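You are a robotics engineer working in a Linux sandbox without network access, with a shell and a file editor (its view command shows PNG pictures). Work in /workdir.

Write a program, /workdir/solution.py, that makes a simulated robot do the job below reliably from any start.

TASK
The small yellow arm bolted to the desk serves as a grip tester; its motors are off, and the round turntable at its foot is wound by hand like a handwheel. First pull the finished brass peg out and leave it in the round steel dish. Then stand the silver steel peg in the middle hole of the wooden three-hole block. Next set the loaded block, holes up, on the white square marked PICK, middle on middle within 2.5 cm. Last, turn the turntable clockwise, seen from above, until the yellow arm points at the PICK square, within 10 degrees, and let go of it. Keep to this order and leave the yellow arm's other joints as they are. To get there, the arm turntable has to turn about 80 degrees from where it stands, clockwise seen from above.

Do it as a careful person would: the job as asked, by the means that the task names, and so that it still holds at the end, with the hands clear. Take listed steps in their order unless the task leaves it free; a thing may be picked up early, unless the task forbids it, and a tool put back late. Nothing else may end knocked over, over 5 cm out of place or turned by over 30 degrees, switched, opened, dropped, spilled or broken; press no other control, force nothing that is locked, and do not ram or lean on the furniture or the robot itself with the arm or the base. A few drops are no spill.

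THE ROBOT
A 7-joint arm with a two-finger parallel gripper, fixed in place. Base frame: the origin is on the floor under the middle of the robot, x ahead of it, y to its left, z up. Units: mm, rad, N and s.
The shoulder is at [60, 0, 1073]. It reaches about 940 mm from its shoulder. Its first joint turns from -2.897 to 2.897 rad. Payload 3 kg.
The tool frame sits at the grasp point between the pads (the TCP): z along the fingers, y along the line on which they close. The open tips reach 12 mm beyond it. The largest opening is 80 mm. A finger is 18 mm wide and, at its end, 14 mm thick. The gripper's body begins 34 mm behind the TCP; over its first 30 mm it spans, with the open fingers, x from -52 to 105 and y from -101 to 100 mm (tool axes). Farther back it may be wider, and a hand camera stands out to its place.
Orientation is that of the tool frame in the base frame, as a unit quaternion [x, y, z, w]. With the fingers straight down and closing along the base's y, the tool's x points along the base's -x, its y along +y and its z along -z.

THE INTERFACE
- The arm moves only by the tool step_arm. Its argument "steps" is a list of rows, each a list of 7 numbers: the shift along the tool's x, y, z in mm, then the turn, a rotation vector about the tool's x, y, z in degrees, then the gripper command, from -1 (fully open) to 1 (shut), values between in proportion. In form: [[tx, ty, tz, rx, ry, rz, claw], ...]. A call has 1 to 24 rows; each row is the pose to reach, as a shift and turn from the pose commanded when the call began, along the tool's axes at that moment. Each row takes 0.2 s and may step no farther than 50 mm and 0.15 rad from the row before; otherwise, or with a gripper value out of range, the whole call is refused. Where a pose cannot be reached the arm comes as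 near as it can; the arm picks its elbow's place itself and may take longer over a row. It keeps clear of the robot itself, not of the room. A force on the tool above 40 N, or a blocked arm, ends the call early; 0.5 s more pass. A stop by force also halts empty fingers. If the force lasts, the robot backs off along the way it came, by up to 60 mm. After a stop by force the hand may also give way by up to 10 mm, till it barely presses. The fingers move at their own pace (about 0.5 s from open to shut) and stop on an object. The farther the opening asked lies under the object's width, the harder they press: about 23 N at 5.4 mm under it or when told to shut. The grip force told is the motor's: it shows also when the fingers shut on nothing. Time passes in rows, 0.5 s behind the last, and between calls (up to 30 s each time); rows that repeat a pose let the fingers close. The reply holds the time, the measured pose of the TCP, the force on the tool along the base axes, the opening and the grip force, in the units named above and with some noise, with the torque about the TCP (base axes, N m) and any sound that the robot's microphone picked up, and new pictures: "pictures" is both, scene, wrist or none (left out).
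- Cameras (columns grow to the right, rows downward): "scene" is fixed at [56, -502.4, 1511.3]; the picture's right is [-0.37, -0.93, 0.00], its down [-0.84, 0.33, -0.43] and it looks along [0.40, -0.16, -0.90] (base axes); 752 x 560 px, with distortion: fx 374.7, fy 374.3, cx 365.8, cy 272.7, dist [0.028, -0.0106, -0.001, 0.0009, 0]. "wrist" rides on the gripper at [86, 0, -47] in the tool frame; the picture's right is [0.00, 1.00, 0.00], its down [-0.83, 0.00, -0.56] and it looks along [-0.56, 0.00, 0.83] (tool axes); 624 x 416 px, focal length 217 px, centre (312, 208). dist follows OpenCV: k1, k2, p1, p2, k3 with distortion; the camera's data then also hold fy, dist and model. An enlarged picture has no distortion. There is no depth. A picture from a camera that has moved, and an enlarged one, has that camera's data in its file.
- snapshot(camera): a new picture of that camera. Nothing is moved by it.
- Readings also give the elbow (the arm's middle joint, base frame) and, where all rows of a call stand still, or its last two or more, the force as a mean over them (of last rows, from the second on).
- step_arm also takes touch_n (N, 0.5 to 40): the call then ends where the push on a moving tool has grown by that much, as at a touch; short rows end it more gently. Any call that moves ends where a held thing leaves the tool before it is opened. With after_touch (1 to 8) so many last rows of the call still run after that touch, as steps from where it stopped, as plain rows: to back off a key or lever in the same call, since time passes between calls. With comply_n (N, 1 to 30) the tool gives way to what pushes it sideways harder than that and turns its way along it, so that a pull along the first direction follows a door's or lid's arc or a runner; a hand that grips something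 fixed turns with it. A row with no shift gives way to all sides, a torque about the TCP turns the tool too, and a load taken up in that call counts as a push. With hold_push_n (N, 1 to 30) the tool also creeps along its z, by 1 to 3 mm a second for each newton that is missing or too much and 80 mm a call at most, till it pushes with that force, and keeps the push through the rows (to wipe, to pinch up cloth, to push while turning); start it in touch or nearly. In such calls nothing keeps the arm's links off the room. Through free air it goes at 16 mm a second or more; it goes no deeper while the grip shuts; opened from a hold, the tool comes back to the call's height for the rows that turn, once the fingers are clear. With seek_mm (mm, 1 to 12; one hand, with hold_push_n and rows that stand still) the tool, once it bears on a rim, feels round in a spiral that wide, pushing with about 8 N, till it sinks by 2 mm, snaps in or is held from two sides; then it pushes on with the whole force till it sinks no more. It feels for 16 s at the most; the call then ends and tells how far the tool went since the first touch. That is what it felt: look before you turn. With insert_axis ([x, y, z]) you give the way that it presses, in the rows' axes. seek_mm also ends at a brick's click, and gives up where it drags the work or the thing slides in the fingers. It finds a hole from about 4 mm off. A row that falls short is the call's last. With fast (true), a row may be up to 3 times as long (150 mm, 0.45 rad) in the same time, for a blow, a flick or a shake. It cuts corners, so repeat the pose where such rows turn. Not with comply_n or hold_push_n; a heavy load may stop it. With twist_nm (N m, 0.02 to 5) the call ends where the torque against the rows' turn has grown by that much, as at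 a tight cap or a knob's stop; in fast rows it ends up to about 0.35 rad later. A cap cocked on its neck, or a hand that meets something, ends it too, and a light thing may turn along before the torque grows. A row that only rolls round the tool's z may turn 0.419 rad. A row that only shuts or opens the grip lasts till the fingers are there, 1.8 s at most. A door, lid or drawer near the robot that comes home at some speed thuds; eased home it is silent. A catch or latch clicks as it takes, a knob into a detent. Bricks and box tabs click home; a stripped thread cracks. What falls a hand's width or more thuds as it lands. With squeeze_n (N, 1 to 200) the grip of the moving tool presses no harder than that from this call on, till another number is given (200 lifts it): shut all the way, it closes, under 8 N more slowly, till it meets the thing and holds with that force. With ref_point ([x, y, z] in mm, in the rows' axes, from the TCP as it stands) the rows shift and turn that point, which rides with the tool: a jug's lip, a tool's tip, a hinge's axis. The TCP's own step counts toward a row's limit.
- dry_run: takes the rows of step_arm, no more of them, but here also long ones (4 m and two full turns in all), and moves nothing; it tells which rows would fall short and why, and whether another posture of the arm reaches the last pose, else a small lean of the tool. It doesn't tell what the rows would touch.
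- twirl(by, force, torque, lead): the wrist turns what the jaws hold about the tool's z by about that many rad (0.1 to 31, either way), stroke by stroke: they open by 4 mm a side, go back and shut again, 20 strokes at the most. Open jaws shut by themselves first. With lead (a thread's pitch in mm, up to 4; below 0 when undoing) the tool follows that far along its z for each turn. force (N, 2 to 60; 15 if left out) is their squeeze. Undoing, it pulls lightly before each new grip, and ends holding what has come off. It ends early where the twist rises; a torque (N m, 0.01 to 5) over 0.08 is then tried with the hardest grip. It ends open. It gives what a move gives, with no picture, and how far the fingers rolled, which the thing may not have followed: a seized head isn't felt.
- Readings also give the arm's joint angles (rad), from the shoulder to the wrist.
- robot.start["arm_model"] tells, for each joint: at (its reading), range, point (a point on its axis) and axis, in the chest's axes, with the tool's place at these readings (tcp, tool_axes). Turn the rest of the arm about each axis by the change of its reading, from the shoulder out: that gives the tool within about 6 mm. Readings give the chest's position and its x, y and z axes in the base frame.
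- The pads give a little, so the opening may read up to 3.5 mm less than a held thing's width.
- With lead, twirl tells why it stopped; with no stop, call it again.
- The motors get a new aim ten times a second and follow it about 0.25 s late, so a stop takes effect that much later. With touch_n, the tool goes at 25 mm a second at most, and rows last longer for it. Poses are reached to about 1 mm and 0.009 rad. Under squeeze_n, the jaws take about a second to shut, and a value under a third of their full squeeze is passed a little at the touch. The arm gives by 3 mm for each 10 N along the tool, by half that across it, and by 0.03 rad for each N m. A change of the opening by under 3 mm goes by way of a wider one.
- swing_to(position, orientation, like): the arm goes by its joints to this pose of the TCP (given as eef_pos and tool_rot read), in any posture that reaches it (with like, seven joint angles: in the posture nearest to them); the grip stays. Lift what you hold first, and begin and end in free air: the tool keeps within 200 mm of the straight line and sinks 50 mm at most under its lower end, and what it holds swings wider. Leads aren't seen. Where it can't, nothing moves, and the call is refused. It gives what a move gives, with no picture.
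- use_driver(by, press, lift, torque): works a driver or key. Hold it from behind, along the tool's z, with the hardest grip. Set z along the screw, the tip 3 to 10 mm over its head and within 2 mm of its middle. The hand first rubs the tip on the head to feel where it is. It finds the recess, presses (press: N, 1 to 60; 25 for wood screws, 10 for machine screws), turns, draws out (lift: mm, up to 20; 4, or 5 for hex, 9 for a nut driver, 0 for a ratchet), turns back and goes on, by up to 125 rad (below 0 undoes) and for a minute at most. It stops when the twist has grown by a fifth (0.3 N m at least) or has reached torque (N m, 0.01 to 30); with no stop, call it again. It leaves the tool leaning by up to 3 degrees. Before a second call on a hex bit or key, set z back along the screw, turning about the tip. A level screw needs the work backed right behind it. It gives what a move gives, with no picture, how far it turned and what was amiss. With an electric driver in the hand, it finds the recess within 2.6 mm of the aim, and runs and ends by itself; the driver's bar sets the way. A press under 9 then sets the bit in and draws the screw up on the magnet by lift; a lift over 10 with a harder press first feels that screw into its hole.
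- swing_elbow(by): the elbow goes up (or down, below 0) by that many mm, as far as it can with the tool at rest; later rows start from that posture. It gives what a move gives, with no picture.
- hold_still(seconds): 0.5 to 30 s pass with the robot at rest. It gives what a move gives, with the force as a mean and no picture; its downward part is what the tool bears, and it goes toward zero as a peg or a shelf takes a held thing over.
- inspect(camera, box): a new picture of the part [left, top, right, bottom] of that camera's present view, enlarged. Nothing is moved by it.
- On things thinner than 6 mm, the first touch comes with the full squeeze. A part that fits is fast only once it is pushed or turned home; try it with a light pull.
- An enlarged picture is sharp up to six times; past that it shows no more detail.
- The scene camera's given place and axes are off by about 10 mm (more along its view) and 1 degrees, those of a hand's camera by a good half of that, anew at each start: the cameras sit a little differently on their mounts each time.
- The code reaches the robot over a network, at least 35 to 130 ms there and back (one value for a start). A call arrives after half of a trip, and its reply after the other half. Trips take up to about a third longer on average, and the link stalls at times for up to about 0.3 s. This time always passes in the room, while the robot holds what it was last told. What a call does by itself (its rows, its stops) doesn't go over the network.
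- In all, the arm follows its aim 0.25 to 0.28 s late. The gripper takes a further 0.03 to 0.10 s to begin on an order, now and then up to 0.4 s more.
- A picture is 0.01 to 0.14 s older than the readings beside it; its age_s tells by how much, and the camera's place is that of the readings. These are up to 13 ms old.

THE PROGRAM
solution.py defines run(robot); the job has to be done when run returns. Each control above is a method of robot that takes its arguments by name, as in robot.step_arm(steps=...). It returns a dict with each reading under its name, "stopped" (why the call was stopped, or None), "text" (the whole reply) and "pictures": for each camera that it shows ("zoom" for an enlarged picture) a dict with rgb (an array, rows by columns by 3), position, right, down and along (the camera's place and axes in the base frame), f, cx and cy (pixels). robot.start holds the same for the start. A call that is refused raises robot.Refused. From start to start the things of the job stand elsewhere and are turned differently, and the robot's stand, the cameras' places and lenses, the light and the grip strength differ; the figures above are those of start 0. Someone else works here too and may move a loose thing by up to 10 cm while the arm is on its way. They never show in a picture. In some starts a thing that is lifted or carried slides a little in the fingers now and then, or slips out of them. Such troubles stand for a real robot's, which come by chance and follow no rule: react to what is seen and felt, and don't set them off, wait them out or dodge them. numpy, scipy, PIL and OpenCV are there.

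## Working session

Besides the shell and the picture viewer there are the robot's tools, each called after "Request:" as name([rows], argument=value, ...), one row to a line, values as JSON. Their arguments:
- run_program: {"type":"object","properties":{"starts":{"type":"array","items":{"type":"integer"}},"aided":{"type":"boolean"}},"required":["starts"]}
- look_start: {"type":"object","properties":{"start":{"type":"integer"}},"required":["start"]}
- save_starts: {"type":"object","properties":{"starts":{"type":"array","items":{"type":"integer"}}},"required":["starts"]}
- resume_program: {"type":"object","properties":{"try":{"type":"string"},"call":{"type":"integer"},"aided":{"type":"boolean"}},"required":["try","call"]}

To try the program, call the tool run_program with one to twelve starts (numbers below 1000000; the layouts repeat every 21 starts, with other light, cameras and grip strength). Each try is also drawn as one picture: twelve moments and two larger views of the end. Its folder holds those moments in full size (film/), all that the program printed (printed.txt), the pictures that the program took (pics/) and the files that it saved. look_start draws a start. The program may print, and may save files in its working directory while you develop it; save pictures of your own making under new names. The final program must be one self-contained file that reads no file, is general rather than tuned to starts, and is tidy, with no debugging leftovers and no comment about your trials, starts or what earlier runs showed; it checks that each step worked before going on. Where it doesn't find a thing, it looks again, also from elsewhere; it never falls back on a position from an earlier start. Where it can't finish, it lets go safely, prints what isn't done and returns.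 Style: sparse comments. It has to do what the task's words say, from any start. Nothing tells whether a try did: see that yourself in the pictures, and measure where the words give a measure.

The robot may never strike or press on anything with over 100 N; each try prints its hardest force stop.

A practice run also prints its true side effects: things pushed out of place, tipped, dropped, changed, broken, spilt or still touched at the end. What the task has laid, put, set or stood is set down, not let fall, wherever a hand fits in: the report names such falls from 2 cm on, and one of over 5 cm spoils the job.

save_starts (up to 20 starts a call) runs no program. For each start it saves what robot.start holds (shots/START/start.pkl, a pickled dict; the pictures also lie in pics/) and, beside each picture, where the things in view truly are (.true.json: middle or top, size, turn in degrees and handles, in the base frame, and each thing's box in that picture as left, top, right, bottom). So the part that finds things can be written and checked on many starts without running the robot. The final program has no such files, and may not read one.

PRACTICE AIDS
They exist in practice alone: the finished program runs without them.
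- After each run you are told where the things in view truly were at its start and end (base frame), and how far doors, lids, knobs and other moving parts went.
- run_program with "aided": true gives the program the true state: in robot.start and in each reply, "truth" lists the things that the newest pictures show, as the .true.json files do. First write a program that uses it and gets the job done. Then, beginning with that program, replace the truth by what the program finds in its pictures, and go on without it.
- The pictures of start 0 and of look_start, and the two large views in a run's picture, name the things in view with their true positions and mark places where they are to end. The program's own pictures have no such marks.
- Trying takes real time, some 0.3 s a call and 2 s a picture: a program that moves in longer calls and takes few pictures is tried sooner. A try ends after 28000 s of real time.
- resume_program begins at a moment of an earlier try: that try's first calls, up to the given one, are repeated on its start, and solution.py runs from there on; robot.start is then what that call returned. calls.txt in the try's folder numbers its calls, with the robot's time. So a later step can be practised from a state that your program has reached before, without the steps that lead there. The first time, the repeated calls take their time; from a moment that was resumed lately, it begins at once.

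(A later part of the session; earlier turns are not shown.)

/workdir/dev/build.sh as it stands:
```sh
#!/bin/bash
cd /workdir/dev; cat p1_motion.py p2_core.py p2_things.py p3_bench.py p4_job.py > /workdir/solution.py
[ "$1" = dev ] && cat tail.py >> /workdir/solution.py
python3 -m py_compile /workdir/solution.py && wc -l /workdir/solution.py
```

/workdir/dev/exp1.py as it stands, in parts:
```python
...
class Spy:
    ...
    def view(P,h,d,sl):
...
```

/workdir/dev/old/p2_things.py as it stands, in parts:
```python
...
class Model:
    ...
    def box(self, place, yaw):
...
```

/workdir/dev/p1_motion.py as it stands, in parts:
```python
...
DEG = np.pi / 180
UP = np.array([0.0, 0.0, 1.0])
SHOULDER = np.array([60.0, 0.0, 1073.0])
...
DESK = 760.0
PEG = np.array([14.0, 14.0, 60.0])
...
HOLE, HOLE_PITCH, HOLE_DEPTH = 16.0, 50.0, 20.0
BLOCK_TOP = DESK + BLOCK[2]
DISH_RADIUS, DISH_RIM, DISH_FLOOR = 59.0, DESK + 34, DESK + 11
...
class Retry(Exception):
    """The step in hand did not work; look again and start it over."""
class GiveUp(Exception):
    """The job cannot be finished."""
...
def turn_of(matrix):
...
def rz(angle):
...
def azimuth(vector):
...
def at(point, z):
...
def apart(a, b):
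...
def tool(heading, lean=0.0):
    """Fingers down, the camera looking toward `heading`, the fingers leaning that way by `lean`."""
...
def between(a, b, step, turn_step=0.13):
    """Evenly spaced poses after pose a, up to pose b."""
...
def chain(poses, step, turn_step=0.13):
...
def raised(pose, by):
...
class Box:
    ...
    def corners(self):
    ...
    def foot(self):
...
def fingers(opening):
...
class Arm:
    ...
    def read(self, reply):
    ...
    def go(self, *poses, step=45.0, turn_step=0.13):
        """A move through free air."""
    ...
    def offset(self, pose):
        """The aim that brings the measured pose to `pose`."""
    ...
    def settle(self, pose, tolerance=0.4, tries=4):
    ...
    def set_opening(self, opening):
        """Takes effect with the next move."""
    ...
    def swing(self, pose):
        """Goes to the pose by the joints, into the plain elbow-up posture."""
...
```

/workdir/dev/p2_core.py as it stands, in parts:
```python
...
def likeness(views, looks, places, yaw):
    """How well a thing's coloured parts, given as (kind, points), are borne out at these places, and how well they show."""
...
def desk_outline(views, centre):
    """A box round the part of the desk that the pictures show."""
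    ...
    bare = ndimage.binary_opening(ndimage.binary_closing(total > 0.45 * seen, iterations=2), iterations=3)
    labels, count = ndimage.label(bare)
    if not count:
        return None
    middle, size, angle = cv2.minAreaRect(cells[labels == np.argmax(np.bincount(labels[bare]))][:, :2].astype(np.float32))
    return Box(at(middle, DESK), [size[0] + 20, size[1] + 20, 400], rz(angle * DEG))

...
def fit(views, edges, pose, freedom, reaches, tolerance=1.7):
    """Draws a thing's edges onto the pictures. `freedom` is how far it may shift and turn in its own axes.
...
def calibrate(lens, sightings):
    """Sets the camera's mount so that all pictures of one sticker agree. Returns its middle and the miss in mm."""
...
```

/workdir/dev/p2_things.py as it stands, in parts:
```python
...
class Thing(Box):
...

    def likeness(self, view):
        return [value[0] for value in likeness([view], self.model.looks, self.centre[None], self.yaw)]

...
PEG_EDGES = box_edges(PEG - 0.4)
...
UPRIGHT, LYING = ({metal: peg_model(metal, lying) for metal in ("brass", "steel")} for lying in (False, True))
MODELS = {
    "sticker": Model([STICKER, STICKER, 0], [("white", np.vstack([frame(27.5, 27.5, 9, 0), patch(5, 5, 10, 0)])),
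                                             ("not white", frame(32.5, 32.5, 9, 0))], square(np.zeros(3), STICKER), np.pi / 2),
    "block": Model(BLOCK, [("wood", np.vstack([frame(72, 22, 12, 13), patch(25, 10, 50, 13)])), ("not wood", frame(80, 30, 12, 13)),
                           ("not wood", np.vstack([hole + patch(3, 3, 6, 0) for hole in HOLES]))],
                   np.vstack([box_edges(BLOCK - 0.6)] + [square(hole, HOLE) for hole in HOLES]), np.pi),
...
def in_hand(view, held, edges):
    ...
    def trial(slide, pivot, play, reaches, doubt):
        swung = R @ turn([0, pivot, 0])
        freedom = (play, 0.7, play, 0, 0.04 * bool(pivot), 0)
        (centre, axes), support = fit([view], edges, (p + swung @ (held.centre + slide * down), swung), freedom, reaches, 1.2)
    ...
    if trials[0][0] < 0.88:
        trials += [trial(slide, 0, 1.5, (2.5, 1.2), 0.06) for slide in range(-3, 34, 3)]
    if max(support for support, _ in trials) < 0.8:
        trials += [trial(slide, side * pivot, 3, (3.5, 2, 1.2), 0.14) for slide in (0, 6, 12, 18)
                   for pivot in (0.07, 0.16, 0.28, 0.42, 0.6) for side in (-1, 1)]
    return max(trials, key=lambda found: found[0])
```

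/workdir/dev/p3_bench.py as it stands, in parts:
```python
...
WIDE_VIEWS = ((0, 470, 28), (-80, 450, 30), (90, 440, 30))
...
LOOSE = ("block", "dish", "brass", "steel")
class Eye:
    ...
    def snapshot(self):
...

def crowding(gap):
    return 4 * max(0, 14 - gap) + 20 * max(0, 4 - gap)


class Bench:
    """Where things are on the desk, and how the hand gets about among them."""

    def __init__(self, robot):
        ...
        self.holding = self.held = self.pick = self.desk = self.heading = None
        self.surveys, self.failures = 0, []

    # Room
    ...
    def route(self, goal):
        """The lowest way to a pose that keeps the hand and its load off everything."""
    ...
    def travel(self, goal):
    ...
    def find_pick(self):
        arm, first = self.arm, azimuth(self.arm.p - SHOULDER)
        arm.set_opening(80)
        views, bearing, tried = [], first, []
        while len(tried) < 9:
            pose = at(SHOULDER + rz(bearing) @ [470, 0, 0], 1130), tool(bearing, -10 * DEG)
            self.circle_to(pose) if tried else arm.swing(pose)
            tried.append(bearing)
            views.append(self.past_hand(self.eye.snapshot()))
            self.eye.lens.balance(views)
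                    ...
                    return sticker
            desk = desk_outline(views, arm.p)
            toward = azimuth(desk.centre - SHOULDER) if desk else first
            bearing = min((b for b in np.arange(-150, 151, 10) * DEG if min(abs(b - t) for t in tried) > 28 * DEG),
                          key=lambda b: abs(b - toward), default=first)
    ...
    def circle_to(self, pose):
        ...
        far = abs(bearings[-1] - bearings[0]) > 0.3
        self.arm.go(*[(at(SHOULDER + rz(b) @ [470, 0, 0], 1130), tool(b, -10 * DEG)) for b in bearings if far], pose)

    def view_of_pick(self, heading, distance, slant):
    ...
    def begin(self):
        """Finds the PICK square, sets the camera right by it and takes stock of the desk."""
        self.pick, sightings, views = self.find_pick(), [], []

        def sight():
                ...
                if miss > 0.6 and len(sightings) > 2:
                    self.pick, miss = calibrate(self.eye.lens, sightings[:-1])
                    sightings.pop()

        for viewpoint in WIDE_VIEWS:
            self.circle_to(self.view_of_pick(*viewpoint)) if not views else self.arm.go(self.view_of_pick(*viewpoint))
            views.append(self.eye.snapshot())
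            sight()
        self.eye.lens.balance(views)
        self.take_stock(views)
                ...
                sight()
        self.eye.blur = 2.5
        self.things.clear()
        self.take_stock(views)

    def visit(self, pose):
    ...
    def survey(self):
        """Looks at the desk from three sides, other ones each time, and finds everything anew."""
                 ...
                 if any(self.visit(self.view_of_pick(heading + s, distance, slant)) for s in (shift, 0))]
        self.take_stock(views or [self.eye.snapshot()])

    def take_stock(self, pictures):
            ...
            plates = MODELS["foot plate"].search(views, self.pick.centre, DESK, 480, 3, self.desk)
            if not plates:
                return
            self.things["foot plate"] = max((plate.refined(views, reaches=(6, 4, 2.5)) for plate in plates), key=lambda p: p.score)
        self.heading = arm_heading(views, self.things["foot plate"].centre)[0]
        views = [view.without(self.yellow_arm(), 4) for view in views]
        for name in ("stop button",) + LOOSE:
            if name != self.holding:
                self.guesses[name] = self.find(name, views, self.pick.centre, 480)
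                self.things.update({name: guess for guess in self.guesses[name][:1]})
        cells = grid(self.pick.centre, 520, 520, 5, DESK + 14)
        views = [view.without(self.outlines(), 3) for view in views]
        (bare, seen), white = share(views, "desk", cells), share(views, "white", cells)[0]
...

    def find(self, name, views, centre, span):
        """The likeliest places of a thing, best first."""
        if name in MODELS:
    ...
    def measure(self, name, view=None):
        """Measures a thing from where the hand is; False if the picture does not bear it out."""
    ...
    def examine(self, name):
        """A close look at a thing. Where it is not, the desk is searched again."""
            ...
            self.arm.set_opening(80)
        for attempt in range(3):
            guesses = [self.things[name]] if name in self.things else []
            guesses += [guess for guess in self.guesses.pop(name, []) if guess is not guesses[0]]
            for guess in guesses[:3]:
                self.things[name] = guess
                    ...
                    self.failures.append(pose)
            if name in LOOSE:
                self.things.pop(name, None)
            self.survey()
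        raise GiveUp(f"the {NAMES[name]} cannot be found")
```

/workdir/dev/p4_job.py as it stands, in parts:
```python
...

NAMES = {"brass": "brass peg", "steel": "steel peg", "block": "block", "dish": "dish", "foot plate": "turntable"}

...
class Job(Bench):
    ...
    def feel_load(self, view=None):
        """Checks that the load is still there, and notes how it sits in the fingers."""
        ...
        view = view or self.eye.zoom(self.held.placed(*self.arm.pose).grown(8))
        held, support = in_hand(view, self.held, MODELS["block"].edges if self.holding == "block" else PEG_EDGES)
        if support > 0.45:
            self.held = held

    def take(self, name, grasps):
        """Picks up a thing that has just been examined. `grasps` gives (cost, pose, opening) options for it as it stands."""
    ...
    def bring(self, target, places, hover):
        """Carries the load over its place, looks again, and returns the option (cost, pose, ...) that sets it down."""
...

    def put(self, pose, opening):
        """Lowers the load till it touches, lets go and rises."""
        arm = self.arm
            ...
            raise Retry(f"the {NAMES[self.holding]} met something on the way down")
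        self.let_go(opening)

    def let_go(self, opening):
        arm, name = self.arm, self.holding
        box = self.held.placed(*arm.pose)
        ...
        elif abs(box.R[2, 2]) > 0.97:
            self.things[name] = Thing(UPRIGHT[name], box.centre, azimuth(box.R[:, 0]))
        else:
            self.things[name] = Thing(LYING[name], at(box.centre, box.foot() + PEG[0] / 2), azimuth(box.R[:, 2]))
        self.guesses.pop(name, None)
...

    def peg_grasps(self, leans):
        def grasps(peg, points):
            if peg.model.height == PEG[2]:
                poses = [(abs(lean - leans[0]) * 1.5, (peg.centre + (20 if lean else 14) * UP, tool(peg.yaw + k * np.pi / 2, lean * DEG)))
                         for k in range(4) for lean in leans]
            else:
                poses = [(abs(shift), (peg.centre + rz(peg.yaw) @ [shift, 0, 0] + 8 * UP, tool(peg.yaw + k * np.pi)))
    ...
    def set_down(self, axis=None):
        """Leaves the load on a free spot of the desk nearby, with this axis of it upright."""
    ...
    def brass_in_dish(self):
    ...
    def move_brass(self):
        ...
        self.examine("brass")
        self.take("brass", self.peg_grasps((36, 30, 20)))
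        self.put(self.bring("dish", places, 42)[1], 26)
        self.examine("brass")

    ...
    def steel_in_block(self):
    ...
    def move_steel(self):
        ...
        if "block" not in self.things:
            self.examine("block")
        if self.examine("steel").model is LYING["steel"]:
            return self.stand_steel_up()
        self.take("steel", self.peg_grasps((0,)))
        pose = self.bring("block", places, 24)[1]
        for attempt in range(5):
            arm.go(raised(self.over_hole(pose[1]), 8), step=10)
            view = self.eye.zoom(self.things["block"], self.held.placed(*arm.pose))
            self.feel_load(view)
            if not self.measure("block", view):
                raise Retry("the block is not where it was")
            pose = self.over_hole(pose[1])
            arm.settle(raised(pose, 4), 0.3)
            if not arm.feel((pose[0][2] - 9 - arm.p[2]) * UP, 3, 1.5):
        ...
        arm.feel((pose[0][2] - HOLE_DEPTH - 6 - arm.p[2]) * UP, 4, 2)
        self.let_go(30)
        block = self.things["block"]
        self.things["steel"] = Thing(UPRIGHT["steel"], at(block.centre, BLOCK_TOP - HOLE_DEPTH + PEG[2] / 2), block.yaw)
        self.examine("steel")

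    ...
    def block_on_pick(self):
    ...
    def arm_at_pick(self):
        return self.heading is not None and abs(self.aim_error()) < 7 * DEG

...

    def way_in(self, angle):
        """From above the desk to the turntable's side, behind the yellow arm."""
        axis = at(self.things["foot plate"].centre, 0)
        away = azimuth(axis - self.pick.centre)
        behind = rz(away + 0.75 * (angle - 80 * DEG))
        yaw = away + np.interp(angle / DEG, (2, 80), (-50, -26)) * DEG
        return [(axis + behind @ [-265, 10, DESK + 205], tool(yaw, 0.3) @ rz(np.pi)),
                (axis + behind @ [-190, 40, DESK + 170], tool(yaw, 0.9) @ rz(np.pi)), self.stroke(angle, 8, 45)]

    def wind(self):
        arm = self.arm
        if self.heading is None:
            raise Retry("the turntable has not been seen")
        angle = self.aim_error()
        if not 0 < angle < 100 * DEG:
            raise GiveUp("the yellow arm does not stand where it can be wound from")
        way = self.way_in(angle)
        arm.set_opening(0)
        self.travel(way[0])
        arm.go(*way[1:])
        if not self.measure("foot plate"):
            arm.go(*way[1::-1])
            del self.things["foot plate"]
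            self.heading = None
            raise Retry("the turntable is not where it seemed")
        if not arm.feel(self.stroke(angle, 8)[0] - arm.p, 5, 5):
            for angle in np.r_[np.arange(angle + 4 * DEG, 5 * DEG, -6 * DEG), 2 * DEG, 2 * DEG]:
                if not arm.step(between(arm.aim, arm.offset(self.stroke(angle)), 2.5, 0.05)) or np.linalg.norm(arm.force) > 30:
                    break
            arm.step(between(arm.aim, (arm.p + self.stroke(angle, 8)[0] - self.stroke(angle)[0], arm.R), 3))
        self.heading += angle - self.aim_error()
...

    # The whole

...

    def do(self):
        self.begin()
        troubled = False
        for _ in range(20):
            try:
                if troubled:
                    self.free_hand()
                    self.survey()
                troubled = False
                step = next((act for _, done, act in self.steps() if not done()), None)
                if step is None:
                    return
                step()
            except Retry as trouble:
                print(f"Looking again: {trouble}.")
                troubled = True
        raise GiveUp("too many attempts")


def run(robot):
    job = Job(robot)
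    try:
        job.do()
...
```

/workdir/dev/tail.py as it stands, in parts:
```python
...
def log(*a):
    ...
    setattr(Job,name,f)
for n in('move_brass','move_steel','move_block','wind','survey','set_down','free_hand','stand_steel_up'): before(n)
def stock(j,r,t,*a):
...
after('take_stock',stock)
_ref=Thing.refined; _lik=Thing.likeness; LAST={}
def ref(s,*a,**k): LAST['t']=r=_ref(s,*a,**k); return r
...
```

View /tmp/a.png

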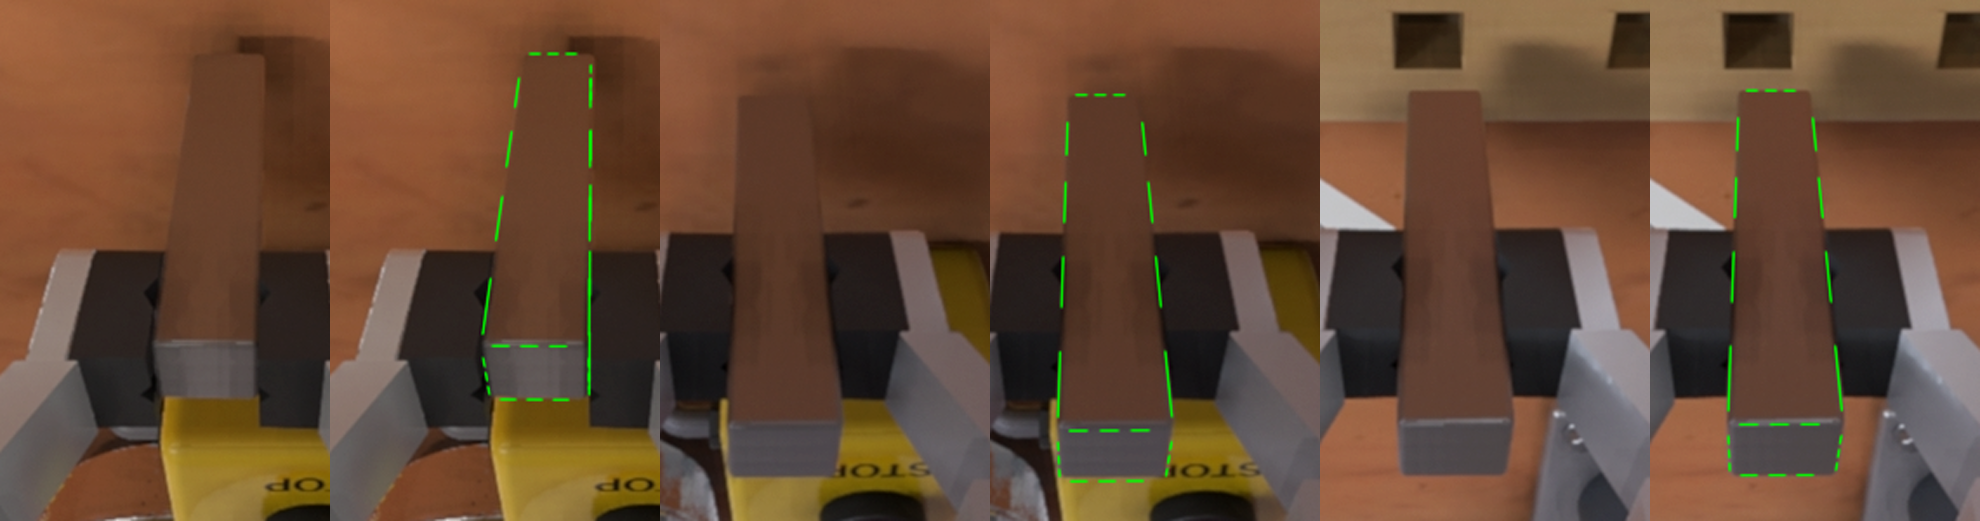

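```bash
cd /workdir; cp -r dev/p?_*.py dev/old/ 2>/dev/null; python3 - <<'E'
def sub(p,*pairs):
    s=open(p).read()
    for a,b in pairs:
        assert s.count(a)==1,(p,a,s.count(a))
        s=s.replace(a,b)
    open(p,'w').write(s)

sub('dev/p2_core.py',
("""    labels, count = ndimage.label(bare)
    if not count:
        return None
""","""    labels, count = ndimage.label(bare)
    if not count:
        return Box(at(centre, DESK), [1400, 1400, 400])
"""))

sub('dev/p2_things.py',
("freedom = (play, 0.7, play, 0, 0.04 * bool(pivot), 0)","freedom = (play, 0.7, play, 0.004, 0.04 * bool(pivot), 0)"),
("for slide in range(-3, 34, 3)]","for slide in (-3, 1.5, *range(3, 34, 3))]"),
("(2.5, 1.2), 0.06)","(2.5, 1.2), 0.04)"),
("(3.5, 2, 1.2), 0.14)","(3.5, 2, 1.2), 0.17)"),
("""    return max(trials, key=lambda found: found[0])
""","""    return max(trials, key=lambda found: found[0])


def by_its_foot(view, peg):
    \"\"\"A held upright peg, shifted sideways to where the picture shows its lower end.\"\"\"
    p, R = view.pose
    edges = PEG_EDGES @ peg.R.T
    (centre, _), support = fit([view], edges[edges[:, :2].mean(1) @ R[2] < -5], (p + R @ peg.centre, R), (2, 1, 0, 0, 0, 0), (2, 1.2))
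    return Box((centre - p) @ R, PEG, peg.R) if support > 0.6 else peg
"""))

sub('dev/p3_bench.py',
("""def crowding(gap):
    return 4 * max(0, 14 - gap) + 20 * max(0, 4 - gap)
""","""def crowding(gap):
    return 4 * max(0, 14 - gap) + 20 * max(0, 4 - gap)


def overlook(bearing):
    return at(SHOULDER + rz(bearing) @ [470, 0, 0], 1130), tool(bearing, -10 * DEG)
"""),
("""        self.surveys, self.failures = 0, []
""","""        self.ready, self.surveys, self.failures = False, 0, []
"""),
("""            pose = at(SHOULDER + rz(bearing) @ [470, 0, 0], 1130), tool(bearing, -10 * DEG)
            self.circle_to(pose) if tried else arm.swing(pose)
            tried.append(bearing)
""","""            self.circle_to(overlook(bearing))
            tried.append(bearing)
"""),
("""        arm.set_opening(80)
        views, bearing, tried = [], first, []
""","""        arm.set_opening(80)
        arm.swing(overlook(first))
        views, bearing, tried = [], first, []
"""),
("""            desk = desk_outline(views, arm.p)
            toward = azimuth(desk.centre - SHOULDER) if desk else first
""","""            toward = azimuth(desk_outline(views, arm.p).centre - SHOULDER)
"""),
("""        self.arm.go(*[(at(SHOULDER + rz(b) @ [470, 0, 0], 1130), tool(b, -10 * DEG)) for b in bearings if far], pose)
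""","""        self.arm.go(*[overlook(bearing) for bearing in bearings if far], pose)
"""),
("""        self.pick, sightings, views = self.find_pick(), [], []
""","""        self.things, self.desk, self.heading = {}, None, None
        self.pick, sightings, views = self.find_pick(), [], []
"""),
("""                    self.pick, miss = calibrate(self.eye.lens, sightings[:-1])
                    sightings.pop()

        for viewpoint in WIDE_VIEWS:
            self.circle_to(self.view_of_pick(*viewpoint)) if not views else self.arm.go(self.view_of_pick(*viewpoint))
            views.append""","""                    sightings.pop()
                    self.pick = calibrate(self.eye.lens, sightings)[0]

        self.circle_to(self.view_of_pick(*WIDE_VIEWS[0]))
        for viewpoint in WIDE_VIEWS:
            self.arm.go(self.view_of_pick(*viewpoint))
            views.append"""),
("""        self.eye.blur = 2.5
        self.things.clear()
        self.take_stock(views)
""","""        self.eye.blur, self.things, self.heading = 2.5, {}, None
        self.take_stock(views)
        self.ready = True
"""),
("""        self.take_stock(views or [self.eye.snapshot()])
""","""        if len(views) < 2:
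            self.unwind()
            raise Retry("the desk could not be seen from enough sides")
        self.take_stock(views)

    def unwind(self):
        \"\"\"Back to the plain posture, high over the near side of the desk.\"\"\"
        arm, pose = self.arm, overlook(azimuth(self.pick.centre - SHOULDER))
        arm.step(chain([arm.aim, *(self.route(pose) or [arm.aim])], 30))
        arm.aim = arm.pose
        if arm.p[2] > pose[0][2] - 50:
            arm.swing(pose)
"""),
("""            if not plates:
                return
""","""            if not plates:
                raise Retry("the yellow arm cannot be seen")
"""),
("""        self.heading = arm_heading(views, self.things["foot plate"].centre)[0]
""","""        heading, agreement = arm_heading(views, self.things["foot plate"].centre)
        if self.heading is None or agreement > 0.3:
            self.heading = heading
"""),
("""                self.guesses[name] = self.find(name, views, self.pick.centre, 480)
                self.things.update({name: guess for guess in self.guesses[name][:1]})
""","""                self.guesses[name] = self.find(name, views, self.pick.centre, 480)
                if self.guesses[name] and not self.still_there(name, views):
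                    self.things[name] = self.guesses[name][0]
"""),
("""    def find(self, name, views, centre, span):
""","""    def still_there(self, name, views):
        if name not in self.things:
            return False
        thing, best = self.things[name], self.guesses[name][0]
        if apart(thing.centre, best.centre) < 7 and thing.model is best.model:
            return True
        return thing.likeness(*views)[0] > max(0.3, best.score - 0.25)

    def find(self, name, views, centre, span):
"""),
("""            guesses += [guess for guess in self.guesses.pop(name, []) if guess is not guesses[0]]
""","""            guesses += [guess for guess in self.guesses.pop(name, []) if all(apart(guess.centre, g.centre) > 7 for g in guesses)]
"""),
("""            if name in LOOSE:
                self.things.pop(name, None)
            self.survey()
""","""            self.things.pop(name, None)
            self.survey()
"""),
("for attempt in range(3):\n            guesses","for _ in range(3):\n            guesses"),
)
sub('dev/p2_things.py',
("""    def likeness(self, view):
        return [value[0] for value in likeness([view], self.model.looks, self.centre[None], self.yaw)]""",
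"""    def likeness(self, *views):
        return [value[0] for value in likeness(views, self.model.looks, self.centre[None], self.yaw)]"""))

sub('dev/p4_job.py',
(""", "dish": "dish", "foot plate": "turntable"}""",""", "dish": "dish"}"""),
("""        held, support = in_hand(view, self.held, MODELS["block"].edges if self.holding == "block" else PEG_EDGES)
        if support > 0.45:
""","""        support, held = in_hand(view, self.held, MODELS["block"].edges if self.holding == "block" else PEG_EDGES)
        if support > 0.45 and np.abs(held.corners() - self.held.corners()).max() > 2.5:
"""),
("""    def put(self, pose, opening):
""","""    def put(self, pose, opening, floor=DESK):
"""),
("""        self.let_go(opening)

    def let_go(self, opening):
""","""        self.let_go(opening, floor)

    def let_go(self, opening, floor):
"""),
("Thing(UPRIGHT[name], box.centre, azimuth","Thing(UPRIGHT[name], at(box.centre, floor + PEG[2] / 2), azimuth"),
("at(box.centre, box.foot() + PEG[0] / 2)","at(box.centre, floor + PEG[0] / 2)"),
("""    def peg_grasps(self, leans):
        def grasps(peg, points):
            if peg.model.height == PEG[2]:
                poses = [(abs(lean - leans[0]) * 1.5, (peg.centre + (20 if lean else 14) * UP, tool(peg.yaw + k * np.pi / 2, lean * DEG)))
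                         for k in range(4) for lean in leans]
""","""    def peg_grasps(self, holds):
        \"\"\"`holds` are the ways to take a standing peg, best first: the height over its middle, and the fingers' lean.\"\"\"
        def grasps(peg, points):
            if peg.model.height == PEG[2]:
                poses = [(12 * rank, (peg.centre + height * UP, tool(peg.yaw + k * np.pi / 2, lean * DEG)))
                         for k in range(4) for rank, (height, lean) in enumerate(holds)]
"""),
("""        self.take("brass", self.peg_grasps((36, 30, 20)))
        self.put(self.bring("dish", places, 42)[1], 26)
""","""        if self.brass_in_dish():
            return
        self.take("brass", self.peg_grasps(((20, 36), (20, 30), (20, 20))))
        self.put(self.bring("dish", places, 42)[1], 26, DISH_FLOOR)
"""),
("""        self.take("steel", self.peg_grasps((0,)))
        pose = self.bring("block", places, 24)[1]
        for attempt in range(5):
""","""        if self.steel_in_block():
            return
        self.take("steel", self.peg_grasps(((7, 0), (14, 0))))
        if self.held.centre[2] > PEG[2] / 2 - 5:
            return self.set_down(2)
        pose = self.bring("block", places, 24)[1]
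        for nudge in (0, 0, 0.8, -0.8, 1.8, -1.8):
"""),
("""            self.feel_load(view)
            if not self.measure("block", view):
""","""            self.feel_load(view)
            self.held = by_its_foot(view, self.held)
            if not self.measure("block", view):
"""),
("arm.settle(raised(pose, 4), 0.3)","arm.settle((pose[0] + nudge * pose[1][:, 0] + 4 * UP, pose[1]), 0.3)"),
("""        self.let_go(30)
        block = self.things["block"]
        self.things["steel"] = Thing(UPRIGHT["steel"], at(block.centre, BLOCK_TOP - HOLE_DEPTH + PEG[2] / 2), block.yaw)
""","""        self.let_go(30, BLOCK_TOP - HOLE_DEPTH)
"""),
("""        self.examine("block")
        self.take("block", grasps)
""","""        self.examine("block")
        if self.block_on_pick():
            return
        self.take("block", grasps)
"""),
("return self.heading is not None and abs(self.aim_error()) < 7 * DEG","return self.ready and abs(self.aim_error()) < 7.5 * DEG"),
)
s=open('dev/p4_job.py').read()
a=s.index("    def way_in(self, angle):"); b=s.index("    # The whole")
s=s[:a]+'''    def way_in(self, angle):
        """From above the desk to the turntable's side, behind the yellow arm."""
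        axis = at(self.things["foot plate"].centre, DESK)
        away, way = azimuth(axis - self.pick.centre), []
        for station in STATIONS:
            *place, yaw, lean = (np.interp(angle / DEG, (0, 40, 80), values) for values in np.transpose(station))
            way.append((axis + rz(away) @ place, tool(away + yaw * DEG, lean * DEG) @ rz(np.pi)))
        return way + [self.stroke(angle, 8, 32)]

    def wind(self):
        arm, angle = self.arm, self.aim_error()
        if not 0 < angle < 100 * DEG:
            self.heading = None
            raise Retry("the yellow arm does not stand where it can be wound from")
        way = self.way_in(angle)
        arm.set_opening(0)
        self.travel(way[0])
        arm.go(*way[1:])
        if not arm.feel(self.stroke(angle, 8)[0] - arm.p, 5, 5):
            for angle in np.r_[np.arange(angle + 4 * DEG, 4 * DEG, -6 * DEG), DEG, DEG]:
                if not arm.step(between(arm.aim, arm.offset(self.stroke(angle)), 2.5, 0.05)) or np.linalg.norm(arm.force) > 30:
                    break
            arm.step(between(arm.aim, (arm.p + self.stroke(angle, 8)[0] - self.stroke(angle)[0], arm.R), 3))
        self.heading += angle - self.aim_error()
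        way = self.way_in(angle)
        arm.step(between(arm.aim, way[2], 10))
        arm.go(*way[1::-1], step=25)
        self.survey()

'''+s[b:]
s=s.replace('''"dish": "dish"}
''','''"dish": "dish"}

# Two stations on the way to the turntable, each for the yellow arm 0, 40 and 80 degrees short of PICK:
# place from its axis (away from PICK, left, up), heading and lean of the fingers.
STATIONS = ([(-220, 170, 230, -26, 35), (-240, 130, 220, -26, 25), (-265, 10, 205, -26, 17)],
            [(-85, 145, 150, -22, 68), (-150, 115, 160, -26, 60), (-190, 40, 170, -26, 52)])
''')
s=s.replace("return self.ready and abs(self.aim_error())","return self.heading is not None and abs(self.aim_error())")
a=s.index("    def do(self):"); b=s.index("def run(robot)")
s=s[:a]+'''    def do(self):
        troubled = False
        for _ in range(20):
            try:
                if troubled:
                    self.free_hand()
                if not self.ready:
                    self.begin()
                elif troubled:
                    self.survey()
                troubled = False
                step = next((act for _, done, act in self.steps() if not done()), None)
                if step is None:
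                    return
                step()
            except (Retry, self.arm.robot.Refused) as trouble:
                print(f"Looking again: {trouble}.")
                troubled = True
        raise GiveUp("too many attempts")


'''+s[b:]
open('dev/p4_job.py','w').write(s)

sub('dev/tail.py',
("_ref=Thing.refined;","""_ah=arm_heading
def arm_heading(*a):
    r=_ah(*a); log('  heading agreement %.2f'%r[1]); return r
_bf=by_its_foot
def by_its_foot(v,peg):
    r=_bf(v,peg); log('  foot shift',r.centre-peg.centre); return r
_ih=in_hand
def in_hand(v,held,e):
    r=_ih(v,held,e); log('  in_hand %.2f'%r[0],r[1].centre-held.centre,turn_of(r[1].R@held.R.T)/DEG); return r
_ref=Thing.refined;"""),
("'stand_steel_up'): before(n)","'stand_steel_up','unwind'): before(n)"))
E
dev/build.sh dev; python3 dev/t18.py | cut -c1-110
```

```text
1496 /workdir/solution.py
start1/ 054 br  36  -0.6  -0.1  -0 0.97 | -0.6  -0.1   0 0.97 | -0.6  -0.1   0 0.93 | -0.7  -0.1  -0 0.93 | -2
start1/ 059 br  36   0.0   0.4   0 0.92 |  0.0   0.4  -0 0.92 | -0.5   0.6   0 0.91 | -0.5   0.6  -0 0.91 | -2
start1/ 093 st   0  -0.4   0.8  -0 0.93 | -0.5   0.9   0 0.90 | -0.5   0.9   0 0.87 | -0.5   0.9   0 0.86 | -0
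start1/ 098 st   0   0.2   0.2   0 0.94 |  0.3   0.1   0 0.93 |  0.2   0.2  -0 0.89 |  0.3   0.1  -0 0.93 |  0
start1/ 104 st   0  -0.1  -0.1   0 0.93 | -0.8   0.8  -0 0.88 | -0.9   0.8  -0 0.84 |  0.0  -0.2  -0 0.91 | -3
start1/ 110 st   0   0.0   0.6  -0 0.94 |  0.2   0.4   0 0.96 |  0.7  -0.2  -0 0.89 |  0.2   0.4  -0 0.92 | -0
start4/ 054 br  36  -0.1   1.0  -0 1.00 | -0.1   1.0   0 1.00 | -0.0   1.0   0 0.96 | -0.0   1.0   0 0.96 | -1
start4/ 059 br  36  -0.7   0.3  -0 0.99 | -0.6   0.2  -0 0.99 | -0.7   0.3  -0 0.95 | -0.7   0.3  -0 0.95 | -2
start4/ 093 st   0  -1.1   1.5  -0 0.82 | -1.2   1.6   0 0.83 | -1.2   1.6   0 0.83 | -0.0   0.1   0 0.81 | -5
start4/ 164 st -72  -0.2   0.1   0 0.91 |  0.5  -0.2  -0 0.92 |  0.4  -0.1   0 0.88 | -1.6   0.8   0 0.89 | -2
start4/ 169 st -72  -1.2   0.6   0 0.90 | -1.3   0.6   0 0.90 | -4.8   2.5   0 0.92 | -2.1   1.1   0 0.87 |  4
start4/ 175 st -72  -1.3   0.7  -0 0.91 | -1.1   0.5   0 0.91 | -1.2   0.6   0 0.90 | -4.0   2.1   0 0.92 | -4
start4/ 198 st   0  -1.2   0.9   0 0.87 | -1.2   0.9  -0 0.87 | -1.2   0.9  -0 0.87 | -1.2   0.9  -0 0.87 | -0
start4/ 234 st -72  -0.4   0.9   0 0.89 |  0.0   0.6   0 0.86 |  0.0   0.6  -0 0.83 | -0.1   0.7  -0 0.84 |  0
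start4/ 239 st -72  -0.3   0.1   0 0.96 | -0.2  -0.0  -0 0.96 | -0.6   0.2  -0 0.93 | -0.5   0.2  -0 0.92 | -1
start4/ 262 st   0  -1.2   1.3   0 0.87 | -0.7   0.8   0 0.87 | -1.2   1.4  -0 0.85 | -1.2   1.3   0 0.85 | -1
start4/ 268 st   0  -0.2   0.1   0 0.94 | -0.3   0.1   0 0.94 | -0.2   0.1   0 0.90 | -0.2   0.1   0 0.90 |  0
start4/ 273 st   0   0.2   0.7  -0 0.93 |  0.1   0.7  -0 0.93 |  0.2   0.7  -0 0.89 |  0.2   0.7   0 0.89 |  0
start4/ 278 st   0   0.1   0.1   0 0.95 |  0.0   0.2   0 0.94 |  0.1   0.1   0 0.91 |  0.1   0.1  -0 0.92 |  0
start5/ 054 br  36  -0.2   0.2   0 0.92 | -0.2   0.2  -0 0.90 | -0.2   0.2  -0 0.89 | -0.2   0.2   0 0.89 | -1
start5/ 059 br  36  -1.1   0.5   0 0.97 | -1.0   0.4   0 0.98 | -1.1   0.5  -0 0.94 | -1.1   0.5  -0 0.93 | -2
start5/ 092 st   0  -0.6   1.4   0 0.69 |  0.0   0.6  -0 0.72 |  0.2  -4.3   0 0.65 | 20.4 -17.7  34 0.64 | -3
start5/ 097 st   0  -1.2   1.0   0 0.94 | -1.2   1.0  -0 0.94 | -1.2   1.0   0 0.90 | -1.2   1.0   0 0.90 | -1
start5/ 102 st   0  -0.7   1.3  -0 0.89 | -0.7   1.3  -0 0.90 | -0.8   1.3   0 0.85 | -0.8   1.3  -0 0.85 | -1
start5/ 111 st   0  -0.6   1.0   0 0.94 | -0.6   1.0   0 0.94 | -0.7   1.0   0 0.88 | -0.7   1.0   0 0.87 | -0
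start8/ 057 br  30   0.7   0.3  -0 0.95 |  0.7   0.3  -0 0.95 |  0.7   0.3  -0 0.95 |  0.8   0.2  -0 0.95 |  0
start8/ 062 br  30  -0.5   0.6   0 1.00 | -0.5   0.5   0 1.00 | -0.5   0.6  -0 0.96 | -0.6   0.6   0 0.96 | -1
start8/ 069 br  30   0.1   0.3   0 0.99 |  0.0   0.3   0 0.99 |  0.0   0.3   0 0.95 | -0.0   0.3   0 0.95 | -0
start8/ 103 st   0  -0.2   0.3   0 0.92 | -0.2   0.3   0 0.93 | -0.2   0.3   0 0.89 | -0.2   0.3   0 0.88 | -0
start8/ 108 st   0  -0.7   0.3   0 0.86 | -0.7   0.3   0 0.86 | -0.7   0.3  -0 0.82 | -0.7   0.3   0 0.82 | -0
start8/ 113 st   0  -0.2   0.9   0 0.87 | -0.1   0.9   0 0.85 | -0.1   0.9   0 0.83 | -0.3   1.1   0 0.85 | -0
```

```bash
cd /workdir; python3 - <<'E'
p='dev/p4_job.py'; s=open(p).read()
s=s.replace("""            self.heading = None
            raise Retry("the yellow arm does not""","""            raise Retry("the yellow arm does not""")
open(p,'w').write(s)
E
dev/build.sh dev
```

```text
1495 /workdir/solution.py
```

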